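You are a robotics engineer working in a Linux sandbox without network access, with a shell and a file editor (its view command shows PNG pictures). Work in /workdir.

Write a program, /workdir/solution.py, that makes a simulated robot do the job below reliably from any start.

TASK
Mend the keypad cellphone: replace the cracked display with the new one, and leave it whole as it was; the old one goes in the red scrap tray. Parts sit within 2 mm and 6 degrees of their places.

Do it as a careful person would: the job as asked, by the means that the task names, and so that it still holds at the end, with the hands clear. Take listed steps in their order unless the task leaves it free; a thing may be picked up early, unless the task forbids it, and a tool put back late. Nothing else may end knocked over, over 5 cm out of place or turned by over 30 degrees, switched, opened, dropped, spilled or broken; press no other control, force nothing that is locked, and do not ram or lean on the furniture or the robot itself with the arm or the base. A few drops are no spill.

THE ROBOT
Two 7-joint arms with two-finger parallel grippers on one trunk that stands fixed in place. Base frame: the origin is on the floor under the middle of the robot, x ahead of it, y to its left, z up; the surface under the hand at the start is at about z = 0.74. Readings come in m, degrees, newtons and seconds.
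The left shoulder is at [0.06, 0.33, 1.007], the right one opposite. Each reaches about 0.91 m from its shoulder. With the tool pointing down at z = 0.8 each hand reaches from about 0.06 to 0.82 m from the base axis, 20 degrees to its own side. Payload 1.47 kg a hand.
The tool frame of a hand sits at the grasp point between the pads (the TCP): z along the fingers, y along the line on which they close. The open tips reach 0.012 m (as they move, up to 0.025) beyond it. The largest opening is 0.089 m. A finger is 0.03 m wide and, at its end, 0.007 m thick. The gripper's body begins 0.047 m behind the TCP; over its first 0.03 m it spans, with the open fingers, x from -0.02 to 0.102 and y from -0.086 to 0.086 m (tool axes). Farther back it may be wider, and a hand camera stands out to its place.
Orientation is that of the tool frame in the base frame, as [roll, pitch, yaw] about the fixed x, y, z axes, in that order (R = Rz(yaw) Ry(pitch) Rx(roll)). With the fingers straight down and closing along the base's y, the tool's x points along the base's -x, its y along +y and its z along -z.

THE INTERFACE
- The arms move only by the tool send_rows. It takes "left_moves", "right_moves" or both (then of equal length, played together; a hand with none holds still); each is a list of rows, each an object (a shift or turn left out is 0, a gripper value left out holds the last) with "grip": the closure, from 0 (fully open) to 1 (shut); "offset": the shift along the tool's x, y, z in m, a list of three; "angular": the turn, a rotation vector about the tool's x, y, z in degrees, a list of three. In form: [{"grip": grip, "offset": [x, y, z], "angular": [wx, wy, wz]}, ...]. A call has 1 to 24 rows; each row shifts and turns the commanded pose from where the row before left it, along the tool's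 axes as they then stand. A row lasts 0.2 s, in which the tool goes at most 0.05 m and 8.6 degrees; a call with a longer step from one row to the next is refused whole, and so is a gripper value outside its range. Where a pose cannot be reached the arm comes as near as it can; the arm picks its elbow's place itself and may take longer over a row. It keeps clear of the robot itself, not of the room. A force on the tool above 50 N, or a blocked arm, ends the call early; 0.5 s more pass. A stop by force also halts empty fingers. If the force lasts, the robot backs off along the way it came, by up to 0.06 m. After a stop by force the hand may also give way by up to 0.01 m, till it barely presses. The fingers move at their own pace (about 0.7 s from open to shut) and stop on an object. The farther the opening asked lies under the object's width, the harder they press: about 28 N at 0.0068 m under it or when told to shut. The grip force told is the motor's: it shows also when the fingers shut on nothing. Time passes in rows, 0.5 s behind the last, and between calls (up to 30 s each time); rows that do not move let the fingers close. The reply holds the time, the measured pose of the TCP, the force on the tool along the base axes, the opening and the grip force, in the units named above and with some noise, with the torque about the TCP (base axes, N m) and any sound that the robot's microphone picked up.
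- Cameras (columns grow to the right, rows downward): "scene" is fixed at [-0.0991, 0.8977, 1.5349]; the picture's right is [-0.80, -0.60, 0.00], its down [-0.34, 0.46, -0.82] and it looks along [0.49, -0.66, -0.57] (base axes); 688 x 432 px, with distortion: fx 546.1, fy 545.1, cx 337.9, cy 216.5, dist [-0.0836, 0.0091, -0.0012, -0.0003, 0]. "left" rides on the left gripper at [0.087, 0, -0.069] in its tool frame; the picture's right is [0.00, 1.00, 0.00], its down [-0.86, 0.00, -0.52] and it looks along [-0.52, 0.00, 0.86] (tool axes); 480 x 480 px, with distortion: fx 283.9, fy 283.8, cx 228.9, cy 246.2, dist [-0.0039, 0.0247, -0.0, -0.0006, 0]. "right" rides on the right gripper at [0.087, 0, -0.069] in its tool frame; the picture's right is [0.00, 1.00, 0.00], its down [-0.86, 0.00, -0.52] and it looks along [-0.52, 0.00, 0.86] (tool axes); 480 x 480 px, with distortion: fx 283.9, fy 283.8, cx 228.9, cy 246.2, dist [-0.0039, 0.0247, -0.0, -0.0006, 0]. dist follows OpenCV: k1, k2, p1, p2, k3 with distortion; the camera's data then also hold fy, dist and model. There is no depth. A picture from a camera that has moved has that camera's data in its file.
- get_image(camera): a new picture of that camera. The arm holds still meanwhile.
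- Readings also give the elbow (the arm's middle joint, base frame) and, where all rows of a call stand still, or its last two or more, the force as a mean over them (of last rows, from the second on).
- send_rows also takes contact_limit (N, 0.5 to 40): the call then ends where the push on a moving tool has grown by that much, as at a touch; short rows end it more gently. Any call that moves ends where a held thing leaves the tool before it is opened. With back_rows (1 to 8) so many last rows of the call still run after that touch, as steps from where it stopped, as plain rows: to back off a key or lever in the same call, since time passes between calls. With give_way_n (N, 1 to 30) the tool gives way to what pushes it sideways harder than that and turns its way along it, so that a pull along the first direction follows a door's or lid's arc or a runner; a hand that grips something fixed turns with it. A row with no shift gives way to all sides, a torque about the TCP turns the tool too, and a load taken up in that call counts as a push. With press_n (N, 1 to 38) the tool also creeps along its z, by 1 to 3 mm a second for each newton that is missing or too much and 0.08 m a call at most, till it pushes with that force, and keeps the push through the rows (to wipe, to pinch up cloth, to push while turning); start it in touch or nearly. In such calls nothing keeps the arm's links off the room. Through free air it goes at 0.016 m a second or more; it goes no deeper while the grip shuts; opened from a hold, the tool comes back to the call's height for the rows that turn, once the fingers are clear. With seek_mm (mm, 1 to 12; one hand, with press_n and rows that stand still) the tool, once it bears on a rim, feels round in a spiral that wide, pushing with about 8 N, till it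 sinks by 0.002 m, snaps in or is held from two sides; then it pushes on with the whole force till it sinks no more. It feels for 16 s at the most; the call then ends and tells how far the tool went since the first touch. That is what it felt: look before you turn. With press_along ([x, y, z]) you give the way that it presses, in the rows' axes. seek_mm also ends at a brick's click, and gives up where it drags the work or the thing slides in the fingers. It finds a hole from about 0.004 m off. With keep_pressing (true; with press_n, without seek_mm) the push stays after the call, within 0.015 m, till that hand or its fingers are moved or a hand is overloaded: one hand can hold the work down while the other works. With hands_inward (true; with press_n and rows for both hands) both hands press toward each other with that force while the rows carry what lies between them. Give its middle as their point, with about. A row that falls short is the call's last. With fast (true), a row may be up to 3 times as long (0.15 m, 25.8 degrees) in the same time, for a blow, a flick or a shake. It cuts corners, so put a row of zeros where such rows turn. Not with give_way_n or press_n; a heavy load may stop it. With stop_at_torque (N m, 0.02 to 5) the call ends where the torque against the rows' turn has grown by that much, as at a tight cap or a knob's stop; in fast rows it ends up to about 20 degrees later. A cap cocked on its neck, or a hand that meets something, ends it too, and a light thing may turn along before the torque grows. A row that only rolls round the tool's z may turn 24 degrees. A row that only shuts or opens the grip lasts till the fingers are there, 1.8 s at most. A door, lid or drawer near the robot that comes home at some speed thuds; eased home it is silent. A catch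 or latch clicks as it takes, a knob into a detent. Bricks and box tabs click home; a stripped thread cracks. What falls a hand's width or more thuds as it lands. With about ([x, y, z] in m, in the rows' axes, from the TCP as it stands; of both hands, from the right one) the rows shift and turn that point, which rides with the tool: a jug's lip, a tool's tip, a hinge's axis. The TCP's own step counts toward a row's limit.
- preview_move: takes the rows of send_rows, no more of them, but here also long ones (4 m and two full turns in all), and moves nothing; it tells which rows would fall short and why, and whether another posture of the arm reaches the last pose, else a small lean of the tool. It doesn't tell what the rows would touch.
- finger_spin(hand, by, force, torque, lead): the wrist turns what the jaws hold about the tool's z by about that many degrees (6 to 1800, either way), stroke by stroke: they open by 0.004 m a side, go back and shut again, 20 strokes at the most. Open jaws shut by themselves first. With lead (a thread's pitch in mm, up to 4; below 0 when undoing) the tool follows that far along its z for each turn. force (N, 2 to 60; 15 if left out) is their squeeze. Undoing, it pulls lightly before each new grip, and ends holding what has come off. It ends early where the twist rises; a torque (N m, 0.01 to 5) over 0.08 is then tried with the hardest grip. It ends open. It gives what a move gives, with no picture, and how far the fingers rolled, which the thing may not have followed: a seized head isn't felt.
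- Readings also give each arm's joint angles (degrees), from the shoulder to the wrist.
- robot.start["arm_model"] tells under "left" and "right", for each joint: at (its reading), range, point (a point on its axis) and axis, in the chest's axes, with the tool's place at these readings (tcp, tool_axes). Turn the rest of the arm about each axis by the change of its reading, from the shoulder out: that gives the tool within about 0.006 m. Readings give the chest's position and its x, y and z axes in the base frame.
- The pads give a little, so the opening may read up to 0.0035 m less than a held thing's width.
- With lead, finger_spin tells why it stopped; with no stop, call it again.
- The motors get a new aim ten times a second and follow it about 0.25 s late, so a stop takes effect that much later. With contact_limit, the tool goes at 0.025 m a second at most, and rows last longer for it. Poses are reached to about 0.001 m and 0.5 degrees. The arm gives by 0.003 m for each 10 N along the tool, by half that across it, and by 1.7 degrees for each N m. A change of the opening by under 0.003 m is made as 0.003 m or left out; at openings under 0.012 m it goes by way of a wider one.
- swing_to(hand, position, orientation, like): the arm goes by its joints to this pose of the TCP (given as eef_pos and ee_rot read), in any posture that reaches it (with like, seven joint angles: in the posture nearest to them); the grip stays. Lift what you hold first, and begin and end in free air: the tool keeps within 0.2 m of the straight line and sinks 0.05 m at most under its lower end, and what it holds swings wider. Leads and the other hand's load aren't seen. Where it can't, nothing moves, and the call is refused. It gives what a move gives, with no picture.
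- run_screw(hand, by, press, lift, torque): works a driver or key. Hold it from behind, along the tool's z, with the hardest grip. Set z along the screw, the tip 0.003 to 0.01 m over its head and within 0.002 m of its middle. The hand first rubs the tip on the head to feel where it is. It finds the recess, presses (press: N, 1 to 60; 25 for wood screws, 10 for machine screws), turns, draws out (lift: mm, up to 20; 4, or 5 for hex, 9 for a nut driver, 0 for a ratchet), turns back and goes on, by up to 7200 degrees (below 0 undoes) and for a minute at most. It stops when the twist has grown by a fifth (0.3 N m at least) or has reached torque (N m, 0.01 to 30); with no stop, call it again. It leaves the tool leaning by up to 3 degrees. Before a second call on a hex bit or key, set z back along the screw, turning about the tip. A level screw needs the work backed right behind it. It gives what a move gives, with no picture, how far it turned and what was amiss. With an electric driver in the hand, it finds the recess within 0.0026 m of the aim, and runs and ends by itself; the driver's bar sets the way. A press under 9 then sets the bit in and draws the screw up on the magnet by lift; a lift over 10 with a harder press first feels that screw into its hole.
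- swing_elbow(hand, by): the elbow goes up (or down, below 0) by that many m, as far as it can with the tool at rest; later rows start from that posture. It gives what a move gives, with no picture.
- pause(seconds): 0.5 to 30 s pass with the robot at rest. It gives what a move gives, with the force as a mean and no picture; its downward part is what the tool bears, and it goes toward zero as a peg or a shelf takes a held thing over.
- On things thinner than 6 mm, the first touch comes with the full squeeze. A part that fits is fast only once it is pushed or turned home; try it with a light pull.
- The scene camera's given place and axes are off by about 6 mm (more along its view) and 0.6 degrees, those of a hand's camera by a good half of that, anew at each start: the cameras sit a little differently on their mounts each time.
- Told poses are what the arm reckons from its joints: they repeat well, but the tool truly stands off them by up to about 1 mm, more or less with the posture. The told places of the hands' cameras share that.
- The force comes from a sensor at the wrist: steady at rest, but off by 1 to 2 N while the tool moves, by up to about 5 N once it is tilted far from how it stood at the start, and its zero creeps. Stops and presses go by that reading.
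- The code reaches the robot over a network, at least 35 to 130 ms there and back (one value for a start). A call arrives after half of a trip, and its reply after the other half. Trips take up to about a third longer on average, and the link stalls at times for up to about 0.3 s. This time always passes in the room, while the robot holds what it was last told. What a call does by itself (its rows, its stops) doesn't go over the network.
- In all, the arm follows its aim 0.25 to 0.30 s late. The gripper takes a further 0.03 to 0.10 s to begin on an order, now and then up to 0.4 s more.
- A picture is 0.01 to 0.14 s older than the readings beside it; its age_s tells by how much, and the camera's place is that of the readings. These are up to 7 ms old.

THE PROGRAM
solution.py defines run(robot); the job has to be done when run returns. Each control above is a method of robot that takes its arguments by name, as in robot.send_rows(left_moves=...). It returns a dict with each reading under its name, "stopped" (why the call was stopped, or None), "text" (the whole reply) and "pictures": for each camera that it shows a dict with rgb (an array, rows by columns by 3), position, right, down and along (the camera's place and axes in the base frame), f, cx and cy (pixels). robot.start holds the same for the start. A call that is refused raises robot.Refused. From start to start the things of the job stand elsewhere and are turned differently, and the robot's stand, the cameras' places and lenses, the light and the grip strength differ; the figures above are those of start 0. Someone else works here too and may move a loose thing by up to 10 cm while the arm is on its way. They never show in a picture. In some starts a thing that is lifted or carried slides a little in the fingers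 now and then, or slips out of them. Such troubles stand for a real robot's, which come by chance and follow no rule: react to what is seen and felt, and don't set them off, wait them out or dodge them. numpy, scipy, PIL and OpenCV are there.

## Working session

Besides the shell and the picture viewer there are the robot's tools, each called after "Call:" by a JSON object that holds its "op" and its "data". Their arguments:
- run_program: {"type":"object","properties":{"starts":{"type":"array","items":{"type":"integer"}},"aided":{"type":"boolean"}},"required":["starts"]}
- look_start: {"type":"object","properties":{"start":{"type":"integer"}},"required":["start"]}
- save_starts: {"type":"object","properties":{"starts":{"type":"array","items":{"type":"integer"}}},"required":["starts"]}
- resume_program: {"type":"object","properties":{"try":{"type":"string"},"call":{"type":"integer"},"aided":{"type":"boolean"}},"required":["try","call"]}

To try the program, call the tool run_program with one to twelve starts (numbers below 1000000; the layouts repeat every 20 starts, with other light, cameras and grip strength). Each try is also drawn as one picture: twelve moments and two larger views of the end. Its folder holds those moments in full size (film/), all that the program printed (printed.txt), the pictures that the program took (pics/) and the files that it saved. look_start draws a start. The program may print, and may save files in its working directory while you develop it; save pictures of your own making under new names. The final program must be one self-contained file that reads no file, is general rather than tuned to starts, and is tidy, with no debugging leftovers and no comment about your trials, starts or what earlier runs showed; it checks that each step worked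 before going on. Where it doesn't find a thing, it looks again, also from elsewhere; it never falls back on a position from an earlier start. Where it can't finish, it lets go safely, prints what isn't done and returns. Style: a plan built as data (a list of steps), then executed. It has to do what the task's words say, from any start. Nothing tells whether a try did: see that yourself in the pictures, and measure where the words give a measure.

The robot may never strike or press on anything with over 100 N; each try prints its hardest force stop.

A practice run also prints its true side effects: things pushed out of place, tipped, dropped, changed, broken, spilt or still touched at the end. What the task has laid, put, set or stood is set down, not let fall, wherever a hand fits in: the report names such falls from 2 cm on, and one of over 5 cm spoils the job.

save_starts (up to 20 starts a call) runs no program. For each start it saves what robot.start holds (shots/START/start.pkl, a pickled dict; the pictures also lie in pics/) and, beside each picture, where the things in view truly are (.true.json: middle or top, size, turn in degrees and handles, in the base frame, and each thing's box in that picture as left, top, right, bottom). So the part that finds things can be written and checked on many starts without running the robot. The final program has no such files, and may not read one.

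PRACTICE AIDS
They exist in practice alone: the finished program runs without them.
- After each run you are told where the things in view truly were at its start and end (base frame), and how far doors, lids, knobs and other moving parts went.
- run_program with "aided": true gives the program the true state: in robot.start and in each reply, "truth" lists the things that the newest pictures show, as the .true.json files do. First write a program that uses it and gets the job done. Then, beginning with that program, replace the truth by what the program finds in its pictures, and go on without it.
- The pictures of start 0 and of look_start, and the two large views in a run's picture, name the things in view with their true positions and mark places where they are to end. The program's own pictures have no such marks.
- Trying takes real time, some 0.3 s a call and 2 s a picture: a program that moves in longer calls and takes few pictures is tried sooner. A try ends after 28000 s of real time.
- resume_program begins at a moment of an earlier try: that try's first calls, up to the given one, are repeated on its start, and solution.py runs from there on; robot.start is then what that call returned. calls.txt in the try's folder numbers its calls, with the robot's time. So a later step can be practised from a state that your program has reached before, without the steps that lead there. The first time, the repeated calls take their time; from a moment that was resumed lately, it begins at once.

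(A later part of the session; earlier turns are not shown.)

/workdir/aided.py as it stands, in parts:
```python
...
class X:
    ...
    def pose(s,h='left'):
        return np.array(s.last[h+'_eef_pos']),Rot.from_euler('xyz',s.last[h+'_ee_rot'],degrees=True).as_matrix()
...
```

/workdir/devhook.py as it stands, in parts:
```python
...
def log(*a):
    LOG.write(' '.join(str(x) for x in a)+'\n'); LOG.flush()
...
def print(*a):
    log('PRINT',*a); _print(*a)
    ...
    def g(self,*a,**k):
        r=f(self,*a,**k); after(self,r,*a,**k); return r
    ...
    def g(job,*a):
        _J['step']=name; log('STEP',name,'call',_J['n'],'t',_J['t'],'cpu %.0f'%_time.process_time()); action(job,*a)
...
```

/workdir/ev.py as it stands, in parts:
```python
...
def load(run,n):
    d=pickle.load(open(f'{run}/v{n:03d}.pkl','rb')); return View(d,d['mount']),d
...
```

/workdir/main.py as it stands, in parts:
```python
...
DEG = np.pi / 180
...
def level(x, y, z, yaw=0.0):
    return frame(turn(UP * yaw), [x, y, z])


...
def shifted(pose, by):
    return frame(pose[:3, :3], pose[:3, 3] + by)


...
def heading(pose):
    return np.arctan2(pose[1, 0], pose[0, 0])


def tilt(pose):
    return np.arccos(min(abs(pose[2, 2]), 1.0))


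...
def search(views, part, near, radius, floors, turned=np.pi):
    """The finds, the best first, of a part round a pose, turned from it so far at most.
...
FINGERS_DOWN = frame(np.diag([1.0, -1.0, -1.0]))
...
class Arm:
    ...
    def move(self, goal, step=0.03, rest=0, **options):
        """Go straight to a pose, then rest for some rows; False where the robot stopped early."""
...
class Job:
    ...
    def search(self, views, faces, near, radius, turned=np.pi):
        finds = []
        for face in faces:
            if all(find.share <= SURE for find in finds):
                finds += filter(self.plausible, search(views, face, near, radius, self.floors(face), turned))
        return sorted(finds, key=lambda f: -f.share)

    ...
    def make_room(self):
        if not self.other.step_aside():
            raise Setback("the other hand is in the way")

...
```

```bash
cd /workdir && cat > ev_snap.py <<'EOF'
import glob,re,numpy as np,sys
np.set_printoptions(precision=2,suppress=True,linewidth=200)
def vec(l): return np.array([float(x) for x in re.search(r'\[(.*?)\]',l).group(1).split()])
rows=[]
for d in sorted(glob.glob(sys.argv[2] if len(sys.argv)>2 else 'runs/0[23]*')):
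    try: L=open(d+'/log.txt').read().split('\n')
    except: continue
    step=''
    for i,l in enumerate(L):
        if l.startswith('STEP'): step=l; g=np.zeros(6)
        if l.startswith('   grasp'): g=g+vec(l)
        if l.startswith('   at seat') and sys.argv[1] in step:
            rest=[]
            for x in L[i+1:]:
                if x.startswith('STEP'): break
                rest.append(x)
            pr=[x.split()[1:3] for x in rest if x.startswith('   press')]
            seen=[x.split('seat ')[1] for x in rest if x.startswith('   see') and 'seat [' in x]
            fail=[x[6:] for x in rest if x.startswith('PRINT') and 'mended' not in x]
            rows.append((g[0],d[5:],g[[0,1,2,4]],vec(l)[2],pr,seen[:1],fail))
for r in sorted(rows,key=lambda r:r[0]): print(*r[1:])
EOF
python3 ev_snap.py retainer | cut -c1-200
```

```text
037_start4 [-2.93  0.26 -0.97 -1.63] 1.8 [['17', 'False'], ['40', 'False']] ['[2.79 0.6  2.02 1.1 ]'] ["snap on the retainer: the retainer hasn't snapped home"]
035_start4 [-1.69  0.24 -1.01  0.4 ] 0.3 [['17', 'False'], ['40', 'True']] ['[ 0.12 -0.22 -0.05  0.15]'] []
031_start13 [-1.62  0.39 -0.74  0.34] 2.93 [['17', 'False'], ['40', 'True']] ['[ 0.3  -0.13 -0.08 -0.32]'] []
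022_start9 [-1.61  0.34  0.    0.23] 1.23 [['17', 'True']] ['[ 0.02 -0.13 -0.23 -0.32]'] []
034_start12 [-1.51  0.06 -1.37  0.17] 0.6 [['17', 'True']] ['[-0.1  -0.06 -0.17 -0.16]'] []
035_start11 [-1.49 -0.58  0.03  0.25] 1.18 [['17', 'False'], ['40', 'True']] ['[0.54 0.31 0.1  0.03]'] []
031_start2 [-1.4   0.3   0.04  0.13] 2.17 [['17', 'False'], ['40', 'True']] ['[ 0.41 -0.34  1.13  0.23]'] []
037_start4 [-1.39 -0.28 -1.3   0.52] 1.94 [['17', 'False'], ['40', 'True']] ['[ 0.   -0.07  0.09  0.06]'] []
031_start14 [-1.33 -0.2  -1.74  1.4 ] 0.58 [['17', 'False'], ['40', 'True']] ['[0.47 0.39 1.39 0.05]'] []
024_start0 [-1.29  0.01 -0.7   0.51] 2.17 [['17', 'True']] ['[-0.04 -0.01 -0.13 -0.06]'] []
022_start13 [-1.18  0.23  0.02  0.13] 0.85 [['17', 'False']] ['[-4.61  0.01 -0.16 -0.01]'] ["snap on the retainer: the retainer hasn't snapped home"]
020_start0 [-1.15 -0.31 -0.87  0.37] 1.79 [['17', 'True']] ['[ 0.11 -0.1  -0.06  0.12]'] []
037_start1 [-1.02  0.18 -0.84  0.71] 2.43 [['17', 'True']] ['[ 0.36 -0.15 -0.02  0.4 ]'] []
037_start3 [-1.   -0.02  0.47  1.  ] 1.24 [['17', 'False'], ['40', 'True']] ['[0.61 0.13 0.95 0.03]'] []
020_start1 [-0.98  0.51 -1.33  1.07] 1.53 [['17', 'True']] ['[ 0.31 -0.15 -0.21 -0.47]'] []
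036_start16 [-0.91  0.06 -1.06  0.58] 1.2 [['17', 'False'], ['40', 'True']] ['[ 0.26 -0.16  0.09  0.02]'] []
037_start0 [-0.88  0.06 -0.83 -1.88] 0.56 [['17', 'True']] ['[ 0.08 -0.25 -0.21 -0.2 ]'] []
037_start2 [-0.86  0.05 -0.66 -1.98] 2.92 [['17', 'False'], ['40', 'True']] ['[ 0.55 -0.04  0.27  0.21]'] []
021_start2 [-0.78  0.03  0.03  0.16] 1.73 [['17', 'False'], ['40', 'True']] ['[-0.02 -0.19 -0.91  0.21]'] []
022_start12 [-0.73  0.04 -1.17 -2.04] 0.59 [['17', 'True']] ['[-0.09 -0.11 -0.22 -0.14]'] []
022_start13 [-0.69  0.06  0.05  0.35] 0.84 [['17', 'False'], ['40', 'True']] ['[ 0.4  -0.11 -0.16  0.39]'] []
022_start14 [-0.68  0.39 -0.07 -0.1 ] 0.82 [['17', 'False'], ['40', 'True']] ['[-0.07  0.42  0.02  0.16]'] []
023_start15 [-0.67 -0.71 -0.62  0.33] 0.63 [['17', 'False']] ['[ 0.22  0.09 -0.25 -0.15]'] []
022_start11 [-0.63  0.25 -0.02  0.1 ] 1.25 [['17', 'False'], ['40', 'True']] ['[ 0.33  0.25 -0.08  0.05]'] []
037_start13 [-0.63 -0.35 -0.01  0.12] 1.41 [['17', 'False'], ['40', 'True']] ['[ 0.52 -0.18 -0.14  0.17]'] []
023_start17 [-0.57  0.19 -0.09 -0.13] 1.02 [['17', 'False'], ['40', 'True']] ['[ 0.54  0.15 -0.12 -0.21]'] []
021_start5 [-0.55 -0.49 -1.31 -1.81] 2.52 [['17', 'False'], ['40', 'True']] ['[-0.29  0.51 -0.02 -0.51]'] []
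021_start4 [-0.52  0.41 -0.07 -0.16] 0.92 [['17', 'False'], ['40', 'True']] ['[-0.1   0.47 -0.18  0.24]'] []
035_start3 [-0.49  0.02 -0.02  0.2 ] 1.42 [['17', 'False'], ['40', 'True']] ['[ 0.19  0.25  0.18 -0.33]'] []
030_start0 [-0.46  0.34 -1.04 -1.89] 1.89 [['17', 'True']] ['[-0.12  0.13 -0.19 -0.13]'] []
031_start2 [-0.45  0.08 -0.01  0.12] 1.21 [['17', 'False']] ['[-1.3  -0.15 -0.2   0.12]'] ["snap on the retainer: the retainer isn't to be seen"]
020_start3 [-0.4  -0.11  0.    0.16] 1.05 [['17', 'False'], ['40', 'True']] ['[ 0.07  0.36 -0.07 -0.24]'] []
036_start15 [-0.36 -0.96 -0.81 -1.59] 0.86 [['17', 'True']] ['[ 0.51  0.33 -0.12 -0.33]'] []
023_start16 [-0.35 -0.34 -0.58  0.4 ] 2.41 [['17', 'False'], ['40', 'True']] ['[ 0.64 -0.17  0.04 -0.03]'] []
036_start1 [-0.32 -0.04 -0.03  0.26] 1.12 [['17', 'True']] ['[ 0.02 -0.11 -0.25  0.19]'] []
022_start10 [-0.31  0.51 -0.07 -0.05] 0.94 [['17', 'True']] ['[-0.01 -0.05 -0.13 -0.26]'] []
037_start7 [-0.28  0.76 -0.05 -0.08] 0.87 [['17', 'True']] ['[ 0.04  0.09 -0.17  0.18]'] []
021_start8 [-0.21  0.02 -0.04  0.17] 0.97 [['17', 'False'], ['40', 'True']] ['[ 0.   -0.32 -0.08 -0.15]'] []
023_start18 [-0.2  -0.56 -0.08  0.13] 3.68 [['17', 'False']] ['[-4.88 -1.29  2.77  0.07]'] ["snap on the retainer: the retainer hasn't snapped home"]
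037_start12 [-0.15  0.21 -0.91 -2.25] 1.16 [['17', 'True']] ['[ 0.03 -0.27 -0.05 -0.4 ]'] []
034_start14 [-0.12  0.25 -0.04  0.04] 1.39 [['17', 'False'], ['40', 'True']] ['[ 0.16  0.45  1.67 -0.08]'] []
023_start19 [-0.09  0.11 -0.08  0.  ] 0.84 [['17', 'True']] ['[ 0.07 -0.19 -0.08  0.34]'] []
036_start18 [-0.06 -0.54 -0.08 -0.03] 0.97 [['17', 'False'], ['40', 'True']] ['[-1.09  0.73 -0.15 -0.  ]'] []
021_start7 [ 0.01  0.18 -0.07 -0.05] 1.18 [['17', 'True']] ['[-0.02  0.17 -0.11 -0.06]'] []
031_start5 [ 0.02 -0.01 -0.65 -1.72] 0.83 [['17', 'False'], ['40', 'True']] ['[-0.03 -0.16  1.05 -0.48]'] []
021_start6 [ 0.02 -0.57 -0.12 -0.02] 1.43 [['17', 'False'], ['40', 'True']] ['[-0.17 -0.31  0.09  0.32]'] []
030_start7 [ 0.03 -0.51 -0.1  -0.12] 1.01 [['17', 'True']] ['[-0.28  0.12 -0.11 -0.08]'] []
037_start6 [ 0.06 -0.69 -0.13 -0.17] 1.16 [['17', 'False'], ['40', 'True']] ['[0.33 0.04 0.6  0.34]'] []
035_start8 [ 0.12 -0.57 -0.07  0.04] 1.23 [['17', 'False'], ['40', 'True']] ['[ 0.12  0.19 -0.03  0.26]'] []
023_start18 [ 0.2  -0.05 -0.07 -0.03] 1.11 [['17', 'False'], ['40', 'True']] ['[ 0.12  0.43  0.11 -0.04]'] []
```

```bash
cd /workdir && python3 ev_snap.py cover | cut -c1-170; grep -A12 "STEP snap on the retainer" runs/023_start18/log.txt | cut -c1-150 | head -30
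```

```text
034_start12 [-0.86 -0.09 -1.04 -0.61] 2.31 [['17', 'True']] ['[-0.01 -0.03 -0.15 -0.41]'] []
037_start13 [-0.85  0.38 -0.06 -0.14] 1.75 [['17', 'True']] ['[ 0.17  0.02 -0.17 -0.02]'] []
035_start4 [-0.72  0.46 -1.13  1.02] 1.08 [['17', 'True']] ['[-0.19 -0.04 -0.13 -0.01]'] []
037_start3 [-0.68 -0.47  0.05  0.09] 1.45 [['17', 'True']] ['[-0.25 -0.15 -0.02 -0.16]'] []
021_start2 [-0.67  0.    0.02 -0.04] 1.24 [['17', 'True']] ['[-0.08 -0.07 -0.11 -0.11]'] []
020_start3 [-0.43  0.12  0.11  0.34] 1.83 [['17', 'True']] ['[ 0.04 -0.07  0.04 -0.05]'] []
035_start3 [-0.42  0.05 -0.28 -0.57] 2.12 [['17', 'True']] ['[ 0.04  0.11  0.   -0.39]'] []
021_start4 [-0.38  0.13 -0.99 -0.02] 1.19 [['17', 'True']] ['[-0.02 -0.3  -0.05 -0.19]'] []
023_start18 [-0.38 -0.16 -0.55  0.29] 1.03 [['17', 'False'], ['40', 'True']] ['[ 0.05  0.28  0.25 -0.12]'] []
022_start9 [-0.33 -0.07 -0.07 -0.22] 1.29 [['17', 'True']] ['[-0.28 -0.31 -0.02 -0.07]'] []
022_start14 [-0.32 -0.36 -0.66 -0.64] 0.95 [['17', 'True']] ['[ 0.33  0.04  0.19 -0.04]'] []
036_start1 [-0.29 -0.13 -0.55  0.  ] 1.05 [['17', 'False'], ['40', 'True']] ['[ 0.04 -0.19  0.24  0.01]'] []
023_start17 [-0.29  0.3  -0.48 -0.2 ] 0.51 [['17', 'True']] ['[ 0.01  0.03 -0.18  0.02]'] []
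037_start6 [-0.28  0.1  -0.39 -0.24] 0.95 [['17', 'False'], ['40', 'True']] ['[0.01 0.07 0.14 0.04]'] []
031_start13 [-0.28  0.18 -0.09 -0.25] 1.95 [['17', 'True']] ['[-0.42 -0.08  0.03 -0.01]'] []
020_start0 [-0.25 -0.18 -0.02 -0.09] 1.09 [['17', 'True']] ['[ 0.01 -0.11 -0.12  0.06]'] []
020_start1 [-0.25 -0.05 -0.46 -0.01] 0.92 [['17', 'False'], ['40', 'True']] ['[ 0.28 -0.01  0.08  0.06]'] []
037_start4 [-0.23 -0.07 -0.02 -0.11] 1.07 [['17', 'True']] ['[-0.08 -0.1  -0.15  0.03]'] []
022_start13 [-0.17  0.33 -0.03 -0.03] 1.63 [['17', 'True']] ['[ 0.33 -0.    0.15 -0.09]'] []
030_start7 [-0.14 -0.08 -0.59  0.15] 0.84 [['17', 'False'], ['40', 'True']] ['[-0.07  0.31  0.27  0.1 ]'] []
022_start11 [-0.13  0.02 -0.02 -0.03] 1.94 [['17', 'True']] ['[-0.1   0.04 -0.08  0.09]'] []
037_start7 [-0.12 -0.01 -0.6  -0.15] 0.81 [['17', 'False'], ['40', 'True']] ['[-0.4  -0.02  0.1  -0.03]'] []
023_start19 [-0.11  0.04 -0.54 -0.22] 0.83 [['17', 'False'], ['40', 'True']] ['[ 0.36  0.22  0.29 -0.03]'] []
037_start1 [-0.1   0.08 -0.69  0.32] 1.15 [['17', 'False'], ['40', 'True']] ['[-0.02  0.26  0.37 -0.04]'] []
037_start0 [-0.09 -0.71  0.03  0.  ] 1.12 [['17', 'True']] ['[ 0.33 -0.32  0.02 -0.26]'] []
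030_start0 [-0.02  0.02 -0.02  0.17] 1.27 [['17', 'True']] ['[-0.05 -0.18  0.06 -0.05]'] []
022_start10 [ 0.    0.54 -0.45 -0.15] 1.23 [['17', 'False'], ['40', 'True']] ['[ 0.4  -0.07  1.39  0.31]'] []
036_start16 [ 0.01 -0.62 -0.05  0.  ] 0.5 [['17', 'True']] ['[-0.15 -0.54 -0.27  0.05]'] []
036_start15 [ 0.02 -0.87  0.    0.18] 2.78 [['17', 'True']] ['[ 0.16  0.05 -0.23  0.01]'] []
037_start12 [ 0.05  0.17  0.   -0.05] 0.87 [['17', 'True']] ['[ 0.07  0.05 -0.02 -0.08]'] []
035_start11 [ 0.06  0.11 -0.01 -0.05] 1.09 [['17', 'True']] ['[ 0.18 -0.19 -0.09  0.24]'] []
023_start16 [ 0.07  0.44 -0.07 -0.05] 1.16 [['17', 'True']] ['[ 0.14 -0.05 -0.03 -0.22]'] []
035_start8 [ 0.09 -0.28 -0.62 -0.1 ] 0.86 [['17', 'True']] ['[ 0.26 -0.16 -0.15 -0.08]'] []
021_start6 [ 0.1  -0.64 -0.46 -0.18] 0.73 [['17', 'False'], ['40', 'True']] ['[-0.4  -0.37  0.07  0.28]'] []
036_start18 [ 0.17  0.07 -0.01 -0.04] 1.7 [['17', 'False'], ['40', 'True']] ['[0.38 0.24 0.44 0.33]'] []
037_start2 [ 0.27 -0.13 -0.04 -0.12] 1.39 [['17', 'True']] ['[ 0.07 -0.12 -0.02 -0.21]'] []
031_start2 [ 0.32 -0.2   0.08 -0.15] 1.73 [['17', 'False'], ['40', 'True']] ['[ 0.39 -0.09  1.33 -0.05]'] []
031_start5 [ 0.35 -0.46 -0.05 -0.19] 1.73 [['17', 'False'], ['40', 'True']] ['[ 0.15  0.24  0.16 -0.31]'] []
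023_start15 [ 0.37 -1.28 -0.08 -0.1 ] 1.45 [['17', 'True']] ['[-0.19 -0.   -0.18 -0.17]'] []
021_start5 [ 0.38 -0.34 -0.53 -0.1 ] 0.88 [['17', 'True']] ['[ 0.09 -0.04 -0.13 -0.02]'] []
021_start8 [ 0.4  -0.34 -0.11 -0.19] 1.46 [['17', 'True']] ['[ 0.05 -0.13 -0.14 -0.01]'] []
021_start7 [ 0.43  0.3  -0.2   0.14] 0.77 [['17', 'False'], ['40', 'True']] ['[-0.05  0.4   0.24 -0.03]'] []
022_start12 [ 0.83 -0.42 -0.6  -0.2 ] 0.97 [['17', 'True']] ['[ 0.07  0.    0.06 -0.07]'] []
STEP snap on the retainer call 162 t 216.9 cpu 12
   see v167 retainer [ 340.2  -161.31  743.68] y-89.74 t0.0 1 [0.79 0.7  0.69 0.59] 
   two-view retainer [ 340.21 -161.4   743.55] y-89.91 t0.0 q [0.83 0.85] d [ 0.09  0.01 -0.13] second q 0.88
   feel False z 764.2 to 764.4 [-0.2 -0.1  0.5]
   gripped 0.0388 [ 339.8 -161.4  764.7] y-89.90 t0.2 [-0.3 -0.3  0.4]
   grasp v183 [-0.22 -0.49 -0.05  0.    0.02 -0.02] q slid 0.82 held 0.76 w 0.0388
   grasp v185 [ 0.02 -0.07 -0.03 -0.    0.11 -0.04] q slid 0.90 held 0.84 w 0.0388
   feel True z 801.1 to 793.4 [-0.1 -0.7  1.9]
   at seat [ 0.09  0.04  3.68  0.1   0.13 -0.34] [-0.1 -0.7  1.9]
   press 17 False -1/1/11@0.9 -1/2/14@0.7 -2/0/16@0.6 -2/0/20@0.5 0/-0/3@0.8 w 0.0388
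   see v205 retainer [456.56  -1.92 779.46] y-90.04 t1.6 1 [0.83 0.59 0.59 0.46] seat [-4.88 -1.29  2.77  0.07]
   spot [ 124. -120.]
   see v213 retainer [456.66  -1.67 779.42] y-90.06 t1.7 1 [0.86 0.6  0.5  0.39] seat [-5.13 -1.19  2.73  0.06]
--
STEP snap on the retainer call 244 t 315.9 cpu 14
   see v249 retainer [ 337.46 -157.1   743.68] y-90.35 t0.0 1 [0.99 0.65 0.58 0.55] 
   two-view retainer [ 337.46 -157.1   743.56] y-90.37 t0.0 q [0.96] d [-0.   -0.   -0.12] second q 0.93
   feel False z 764.7 to 764.4 [ 0.1 -0.5  0.8]
   gripped 0.0388 [ 337.5 -157.1  764.7] y-90.40 t0.1 [-0.1 -0.1  0.9]
   grasp v263 [ 0.21 -0.04 -0.04 -0.   -0.01 -0.32] q slid 0.85 held 0.83 w 0.0388
   grasp v265 [-0.01 -0.01 -0.03 -0.   -0.02 -0.11] q slid 0.89 held 0.90 w 0.0388
   feel True z 799.0 to 793.9 [-0.1  0.1  1.3]
   at seat [-0.1   0.17  1.11 -0.01 -0.03 -0.19] [-0.1  0.1  1.3]
   press 17 False -1/1/11@98.9 -1/1/14@98.8 -1/1/17@98.8 -0/1/19@98.6 -1/1/4@98.9 w 0.0388
   see v283 retainer [458.27  -6.93 776.79] y-90.15 t0.0 1 [0.73 0.53 0.47 0.44] seat [ 0.12  0.43  0.11 -0.04]
   feel True z 804.2 to 796.9 [-0.2  0.   0.9]
    [301] t380.8 ['heard: snap'] w 0.0235 F [-1.3  0.4 24.3]
```

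```bash
cd /workdir && tail -32 runs/037_start5/log.txt | cut -c1-140; python3 - <<'EOF'
import pickle,glob,numpy as np
from main import *
np.set_printoptions(precision=3,suppress=True)
for f in sorted(glob.glob('runs/037_start5/v*.pkl'))[-14:]:
    d=pickle.load(open(f,'rb')); print(f[-8:],d['pose'][:3,3],round(heading(d['pose'])/DEG),round(tilt(d['pose'])/DEG))
EOF
cat main.py > solution.py; cat >> solution.py <<'EOF'


def run(robot):
    np.set_printoptions(precision=3, suppress=True, linewidth=200)
    job = Job(robot); job.make_room(); arm = job.arm
    like = robot.start["left_joint angles"]; home = arm.pose
    send = robot.send_rows
    def say(tag):
        print(tag, arm.pose[:3, 3], 'aim', arm.aim[:3, 3], round(heading(arm.pose) / DEG), round(tilt(arm.pose) / DEG), arm.stopped)
    note = arm.note
    def nt(r):
        note(r); print('   ', [l[:230] for l in r['text'].split('\n') if not l.startswith(('right', 'chest', 'time', 'left_'))], r['left_joint angles'])
    arm.note = nt
    a = level(0.36, -0.2, 1.0, -90 * DEG) @ FINGERS_DOWN
    arm.move(a, rest=2); say('a')
    arm.move(shifted(a, [0, -0.3, 0]), rest=2); say('out')
    arm.move(arm.aim, rest=2); say('null')
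    arm.move(a, rest=2); say('back')
    r = robot.swing_to(hand="left", position=robot.start["left_eef_pos"], orientation=robot.start["left_ee_rot"], like=like)
    arm.note(r); arm.aim = arm.pose; say('home')
    arm.move(a, rest=2); say('a')
EOF
```

```text
   see v215 new display back x1 [408.04  -8.53 775.97] y89.90 t0.0 1 q1.00 [1. 1. 1.] seat [ 52.34   0.35   0.05 179.78]
   see v218 new display x3 None 0  [0.36 0.36 0.36] 
   see v218 new display back x3 None 0  [0.72 0.71 0.7 ] 
   see v225 new display x1 None 0  [0.97 0.86 0.44] 
   see v225 new display back x1 [403.21  23.42 742.96] y0.29 t0.0 2 q1.00 [1. 1. 1.] 
   see v228 new display x3 None 0  [0.36 0.36 0.36] 
   see v228 new display back x3 None 0  [0.6 0.6 0.6] 
   see v235 new display x1 None 0  [0.51 0.51 0.5 ] 
   see v235 new display back x1 None 0  [0.95 0.95 0.89] 
   see v237 new display x1 None 0  [0.94 0.82 0.46] 
   see v237 new display back x1 [422.21  22.36 742.96] y0.27 t0.0 2 q1.00 [1. 1. 1.] 
   see v240 new display x3 None 0  [0.3  0.23 0.22] 
   see v240 new display back x3 None 0  [0.78 0.78 0.78] 
PRINT lay in the new display: the new display isn't to be seen
STEP lay in the new display call 245 t 492.2 cpu 137
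PRINT lay in the new display: the hand didn't get where it should (it fell short)
STEP lay in the new display call 252 t 499.9 cpu 137
PRINT lay in the new display: the hand didn't get where it should (it fell short)
STEP lay in the new display call 258 t 505.1 cpu 137
PRINT lay in the new display: the hand didn't get where it should (it fell short)
STEP lay in the new display call 263 t 509.6 cpu 137
PRINT lay in the new display: the hand didn't get where it should (it fell short)
STEP lay in the new display call 268 t 514.1 cpu 137
PRINT lay in the new display: the hand didn't get where it should (it fell short)
STEP lay in the new display call 273 t 518.4 cpu 137
PRINT lay in the new display: the hand didn't get where it should (it fell short)
STEP lay in the new display call 278 t 522.7 cpu 137
PRINT lay in the new display: the hand didn't get where it should (it fell short)
STEP lay in the new display call 283 t 527.0 cpu 137
PRINT lay in the new display: the hand didn't get where it should (it fell short)
STEP take the hand away call 288 t 531.3 cpu 137
PRINT Not done: lay in the new display; snap on the retainer; snap on the cover
v232.pkl [ 0.398 -0.008  0.834] -90 14
v235.pkl [ 0.319 -0.323  0.941] -70 5
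v237.pkl [ 0.319 -0.085  0.94 ] -110 0
v240.pkl [0.369 0.033 0.834] -90 14
v242.pkl [0.448 0.052 0.833] -90 14
v244.pkl [0.428 0.002 0.834] -90 14
v249.pkl [ 0.369 -0.161  0.834] -90 14
v255.pkl [ 0.37  -0.161  0.834] -90 13
v260.pkl [ 0.37  -0.161  0.833] -90 14
v265.pkl [ 0.37  -0.161  0.833] -90 14
v270.pkl [ 0.369 -0.162  0.833] -90 14
v275.pkl [ 0.37  -0.161  0.833] -90 14
v280.pkl [ 0.369 -0.162  0.833] -90 14
v285.pkl [ 0.369 -0.162  0.833] -90 14
```

Call:
{"op": "run_program", "data": {"starts": [5], "aided": true}}

```text
start 5: the program ran to its end; ended at 22 s after 7 calls; force stops 0; side effects: none; picture: runs/038_start5/film.png
truly, at the start (base frame, m): new display middle [0.323, 0.197, 0.755], turned -85.0 degrees; steel display retainer middle [0.408, 0.043, 0.775], turned -90.0 degrees; blue keypad cover middle [0.408, 0.017, 0.777], turned -90.0 degrees; cracked display middle [0.408, 0.043, 0.775], turned -90.0 degrees; red scrap tray top [0.413, -0.151, 0.744], turned -90.0 degrees; red scrap tray middle [0.413, -0.151, 0.752], turned -90.0 degrees; screen spray bottle middle [0.423, 0.33, 0.797], turned -90.0 degrees; small parts board middle [0.395, 0.204, 0.746], turned -85.0 degrees; keypad cellphone leaflet middle [0.67, 0.01, 0.873], turned -85.0 degrees; black spray nozzle middle [0.343, 0.335, 0.748], turned 90.0 degrees; teal spray cap middle [0.278, 0.332, 0.758], turned 90.0 degrees
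truly, at the end (base frame, m): new display middle [0.323, 0.197, 0.755], turned -85.0 degrees; steel display retainer middle [0.408, 0.043, 0.775], turned -90.0 degrees; blue keypad cover middle [0.408, 0.017, 0.777], turned -90.0 degrees; cracked display middle [0.408, 0.043, 0.775], turned -90.0 degrees; red scrap tray top [0.413, -0.151, 0.744], turned -90.0 degrees; red scrap tray middle [0.413, -0.151, 0.752], turned -90.0 degrees; keypad cellphone leaflet middle [0.67, 0.01, 0.873], turned -85.0 degrees
    ["left joints allow a turn about the tool's z of: [160.0, -210.0]"] [55.7, 27.8, 6.8, 74.2, -3.3, 78.3, -27.6]
a [ 0.36 -0.2   1.  ] aim [ 0.36 -0.2   1.  ] -90 0 None
    ['left hand out of reach, approached as far as the arm can: row 3 (row 3: the arm is stretched; short by 0.011 m and 0.0 degrees)', "left joints allow a turn about the tool's z of: [150.0, -200.0]"] [62.9, 58.5, 4.7, 22.2, -4.1, 99.2, -25.2]
out [ 0.359 -0.28   1.001] aim [ 0.36 -0.5   1.  ] -90 0 None
    ["left joints allow a turn about the tool's z of: [150.0, -200.0]"] [62.9, 58.4, 4.7, 22.3, -4.1, 99.2, -25.2]
null [ 0.359 -0.28   1.001] aim [ 0.36 -0.5   1.  ] -90 0 None
    ["left joints allow a turn about the tool's z of: [130.0, -220.0]"] [45.0, -8.6, 0.9, 120.8, 0.2, 67.7, -44.2]
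back [0.359 0.02  1.   ] aim [ 0.36 -0.2   1.  ] -90 0 None
    [] [38.7, -19.4, -15.4, 121.6, -5.2, 76.9, -154.4]
home [0.42  0.195 1.052] aim [0.42  0.195 1.052] -180 0 None
    ["left joints allow a turn about the tool's z of: [160.0, -210.0]"] [55.8, 27.4, 6.7, 74.9, -3.3, 78.0, -27.9]
a [ 0.358 -0.199  1.   ] aim [ 0.36 -0.2   1.  ] -90 0 None
```

```bash
cd /workdir && cat main.py > solution.py; cat >> solution.py <<'EOF'


def run(robot):
    np.set_printoptions(precision=3, suppress=True, linewidth=200)
    print(robot.start['text'][:1200])
    print(robot.start['left_joint angles'], robot.start['left_elbow'])
    r = robot.send_rows(left_moves=[{"offset": [0, 0, -0.03]}] * 3)
    print(r['text'][:1200])
    print(robot.start.get('arm_model', {}).get('left', {}).get('range'))
EOF
sed -n 246,253p runs/037_start5/calls.txt
```

```text
246 493.3 s send_rows
247 495.1 s send_rows
248 496.6 s send_rows
249 496.7 s get_image
250 497.8 s send_rows
251 499.1 s send_rows
252 499.9 s send_rows
253 500.8 s send_rows
```

Call:
{"op": "resume_program", "data": {"try": "runs/037_start5", "call": 250, "aided": true}}

```text
start 5: the program ran to its end; ended at 499 s after 1 calls; force stops 0; side effects: none; picture: runs/039_start5/film.png
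truly, at the start (base frame, m): new display middle [0.323, 0.197, 0.755], turned -85.0 degrees; steel display retainer middle [0.408, 0.043, 0.775], turned -90.0 degrees; blue keypad cover middle [0.408, 0.017, 0.777], turned -90.0 degrees; cracked display middle [0.408, 0.043, 0.775], turned -90.0 degrees; red scrap tray top [0.413, -0.151, 0.744], turned -90.0 degrees; red scrap tray middle [0.413, -0.151, 0.752], turned -90.0 degrees; screen spray bottle middle [0.423, 0.33, 0.797], turned -90.0 degrees; small parts board middle [0.395, 0.204, 0.746], turned -85.0 degrees; keypad cellphone leaflet middle [0.67, 0.01, 0.873], turned -85.0 degrees; black spray nozzle middle [0.343, 0.335, 0.748], turned 90.0 degrees; teal spray cap middle [0.278, 0.332, 0.758], turned 90.0 degrees
truly, at the end (base frame, m): new display middle [0.323, 0.197, 0.755], turned -85.0 degrees; steel display retainer middle [0.309, 0.056, 0.742], turned -90.0 degrees; blue keypad cover middle [0.291, -0.032, 0.744], turned 0.0 degrees; cracked display middle [0.411, -0.151, 0.746], turned -90.0 degrees; red scrap tray top [0.413, -0.151, 0.744], turned -90.0 degrees; red scrap tray middle [0.413, -0.151, 0.752], turned -90.0 degrees; keypad cellphone leaflet middle [0.67, 0.01, 0.873], turned -85.0 degrees; small parts board middle [0.395, 0.204, 0.746], turned -85.0 degrees
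time: 497.8
left_eef_pos: [0.3839, -0.1822, 0.8348]
left_ee_rot: [180.0, -14.5, -90.5]
left_contact_force: [1.0, 0.7, -0.8]
left_ft_torque: [-0.14, 0.14, -0.04]
left_grip_width: 0.0889
left_grip_force: 0.0
left_joint angles: [175.2, -80.4, -90.4, 101.0, -82.1, 73.4, 5.7]
left_elbow: [0.3521, 0.3022, 1.055]
left hand out of reach, approached as far as the arm can: row 2 (row 2: joint 1 at its end (1 is at the shoulder); short by 0.027 m and 0.0 degrees)
right_eef_pos: [0.2492, -0.5497, 0.9962]
right_ee_rot: [180.0, 0.1, -180.0]
right_contact_force: [0.0, 0.3, -0.1]
right_ft_torque: [-0.05, 0.01, -0.02]
right_grip_width: 0.0889
right_grip_force: 0.0
right_joint angles: [41.8, -85.3, -47.4, 138.2, -52.7, 112.8, -170.3]
right_elbow: [-0.13, -0.5521, 1.067]
left joints allow a turn about the tool's z of: [180.0, -170.0]
chest position: [0.0003, 0.0, 1.0071]
chest axes: [[1.0, 0.0, 0.0], [0.0, 1.0, 0.0], [0.0, 0.0, 1.0]]
[175.2, -80.4, -90.4, 101.0, -82.1, 73.4, 5.7] [0.3521, 0.3022, 1.055]
time: 499.1
left_eef_pos: [0.3834, -0.1596, 0.922]
left_ee_rot: [-180.0, -14.4, -90.1]
left_contact_force: [0.3, 0.6, -0.3]
left_ft_torque: [-0.1, 0.04, -0.01]
left_grip_width: 0.0889
left_grip_force: 0.1
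left_joint angles: [171.6, -74.7, -81.7, 101.5, -74.5, 80.4, 4.9]
left_elbow: [0.3449, 0.3199, 1.0922]
right_eef_pos: [0.2491, -0.5497, 0.9962]
right_ee_rot: [180.0, 0.1, -180.0]
right_contact_force: [0.1, 0.4, -0.2]
right_ft_torque: [-0.07, 0.02, -0.03]
right_grip_width: 0.0889
right_grip_force: 0.0
right_joint angles: [41.8, -85.3, -47.4, 138.2, -52.7, 112.8, -170.3]
right_elbow: [-0.13, -0.5521, 1.067]
left joints allow a turn about the tool's z of: [180.0, -180.0]
chest position: [0.0002, 0.0, 1.0071]
chest axes: [[1.0, 0.0, 0.0], [0.0, 1.0, 0.0], [0.0, 0.0, 1.0]]
[[-175.0, 175.0], [-116.0, 118.0], [-175.0, 175.0], [-3.0, 181.0], [-175.0, 175.0], [-95.0, 178.0], [-175.0, 175.0]]
```

```bash
cd /workdir && cat main.py > solution.py; cat >> solution.py <<'EOF'


def run(robot):
    def say(r): print(r['time'], r['left_eef_pos'], r['left_ee_rot'], r['left_joint angles'], r['left_elbow'], [l[:200] for l in r['text'].split('\n') if not l.startswith(('right', 'chest', 'time', 'left_'))])
    say(robot.start)
    for by in (0.3, 0.3, 0.05):
        try: say(robot.swing_elbow(hand='left', by=by))
        except robot.Refused as e: print('refused', e)
    say(robot.send_rows(left_moves=[{"offset": [0.02, 0, 0]}] * 3))
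    say(robot.send_rows(left_moves=[{"offset": [-0.03, 0, -0.01]}] * 8))
EOF
```

```text
(no output)
```

Call:
{"op": "resume_program", "data": {"try": "runs/037_start5", "call": 250, "aided": true}}

```text
start 5: the program ran to its end; ended at 504 s after 5 calls; force stops 0; side effects: none; picture: runs/040_start5/film.png
truly, at the start (base frame, m): new display middle [0.323, 0.197, 0.755], turned -85.0 degrees; steel display retainer middle [0.408, 0.043, 0.775], turned -90.0 degrees; blue keypad cover middle [0.408, 0.017, 0.777], turned -90.0 degrees; cracked display middle [0.408, 0.043, 0.775], turned -90.0 degrees; red scrap tray top [0.413, -0.151, 0.744], turned -90.0 degrees; red scrap tray middle [0.413, -0.151, 0.752], turned -90.0 degrees; screen spray bottle middle [0.423, 0.33, 0.797], turned -90.0 degrees; small parts board middle [0.395, 0.204, 0.746], turned -85.0 degrees; keypad cellphone leaflet middle [0.67, 0.01, 0.873], turned -85.0 degrees; black spray nozzle middle [0.343, 0.335, 0.748], turned 90.0 degrees; teal spray cap middle [0.278, 0.332, 0.758], turned 90.0 degrees
truly, at the end (base frame, m): new display middle [0.323, 0.197, 0.755], turned -85.0 degrees; steel display retainer middle [0.309, 0.056, 0.742], turned -90.0 degrees; blue keypad cover middle [0.291, -0.032, 0.744], turned 0.0 degrees; cracked display middle [0.411, -0.151, 0.746], turned -90.0 degrees; red scrap tray top [0.413, -0.151, 0.744], turned -90.0 degrees; small parts board middle [0.395, 0.204, 0.746], turned -85.0 degrees; red scrap tray middle [0.413, -0.151, 0.752], turned -90.0 degrees; screen spray bottle middle [0.423, 0.33, 0.797], turned -90.0 degrees; keypad cellphone leaflet middle [0.67, 0.01, 0.873], turned -85.0 degrees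; black spray nozzle middle [0.343, 0.335, 0.748], turned 90.0 degrees
497.8 [0.3839, -0.1822, 0.8348] [180.0, -14.5, -90.5] [175.2, -80.4, -90.4, 101.0, -82.1, 73.4, 5.7] [0.3521, 0.3022, 1.055] ['left hand out of reach, approached as far as the arm can: row 2 (row 2: joint 1 at its end (1 is at the shoulder); short by 0.027 m and 0.0 degrees)', "left joints allow a turn about the tool's z of: [180.0, -170.0]"]
498.8 [0.3839, -0.1817, 0.8353] [-179.9, -14.4, -90.1] [175.2, -78.8, -91.5, 101.1, -80.9, 72.1, 6.1] [0.3511, 0.302, 1.0631] ['left hand out of reach, approached as far as the arm can: row 1']
499.7 [0.3837, -0.1817, 0.8352] [-179.9, -14.4, -90.1] [175.2, -78.8, -91.5, 101.1, -80.9, 72.1, 6.1] [0.351, 0.3023, 1.0619] ['left hand out of reach, approached as far as the arm can: row 1']
500.6 [0.3837, -0.1817, 0.8353] [-179.9, -14.4, -90.1] [175.2, -78.8, -91.5, 101.1, -80.9, 72.1, 6.1] [0.351, 0.3023, 1.0619] ['left hand out of reach, approached as far as the arm can: row 1']
501.5 [0.3837, -0.1817, 0.8352] [-179.9, -14.4, -90.1] [175.2, -78.8, -91.5, 101.1, -80.9, 72.1, 6.1] [0.351, 0.3023, 1.0619] ['left hand out of reach, approached as far as the arm can: row 1 (row 1: joint 1 at its end (1 is at the shoulder); short by 0.02 m and 0.0 degrees)', "left joints allow a turn about the tool's z of: [180.0, -170.0]"]
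503.9 [0.3844, 0.0712, 0.853] [-179.9, -14.4, -90.2] [124.4, -80.8, -80.8, 139.0, -75.6, 74.7, -6.4] [0.265, 0.538, 1.0621] ["left joints allow a turn about the tool's z of: [170.0, -240.0]"]
```

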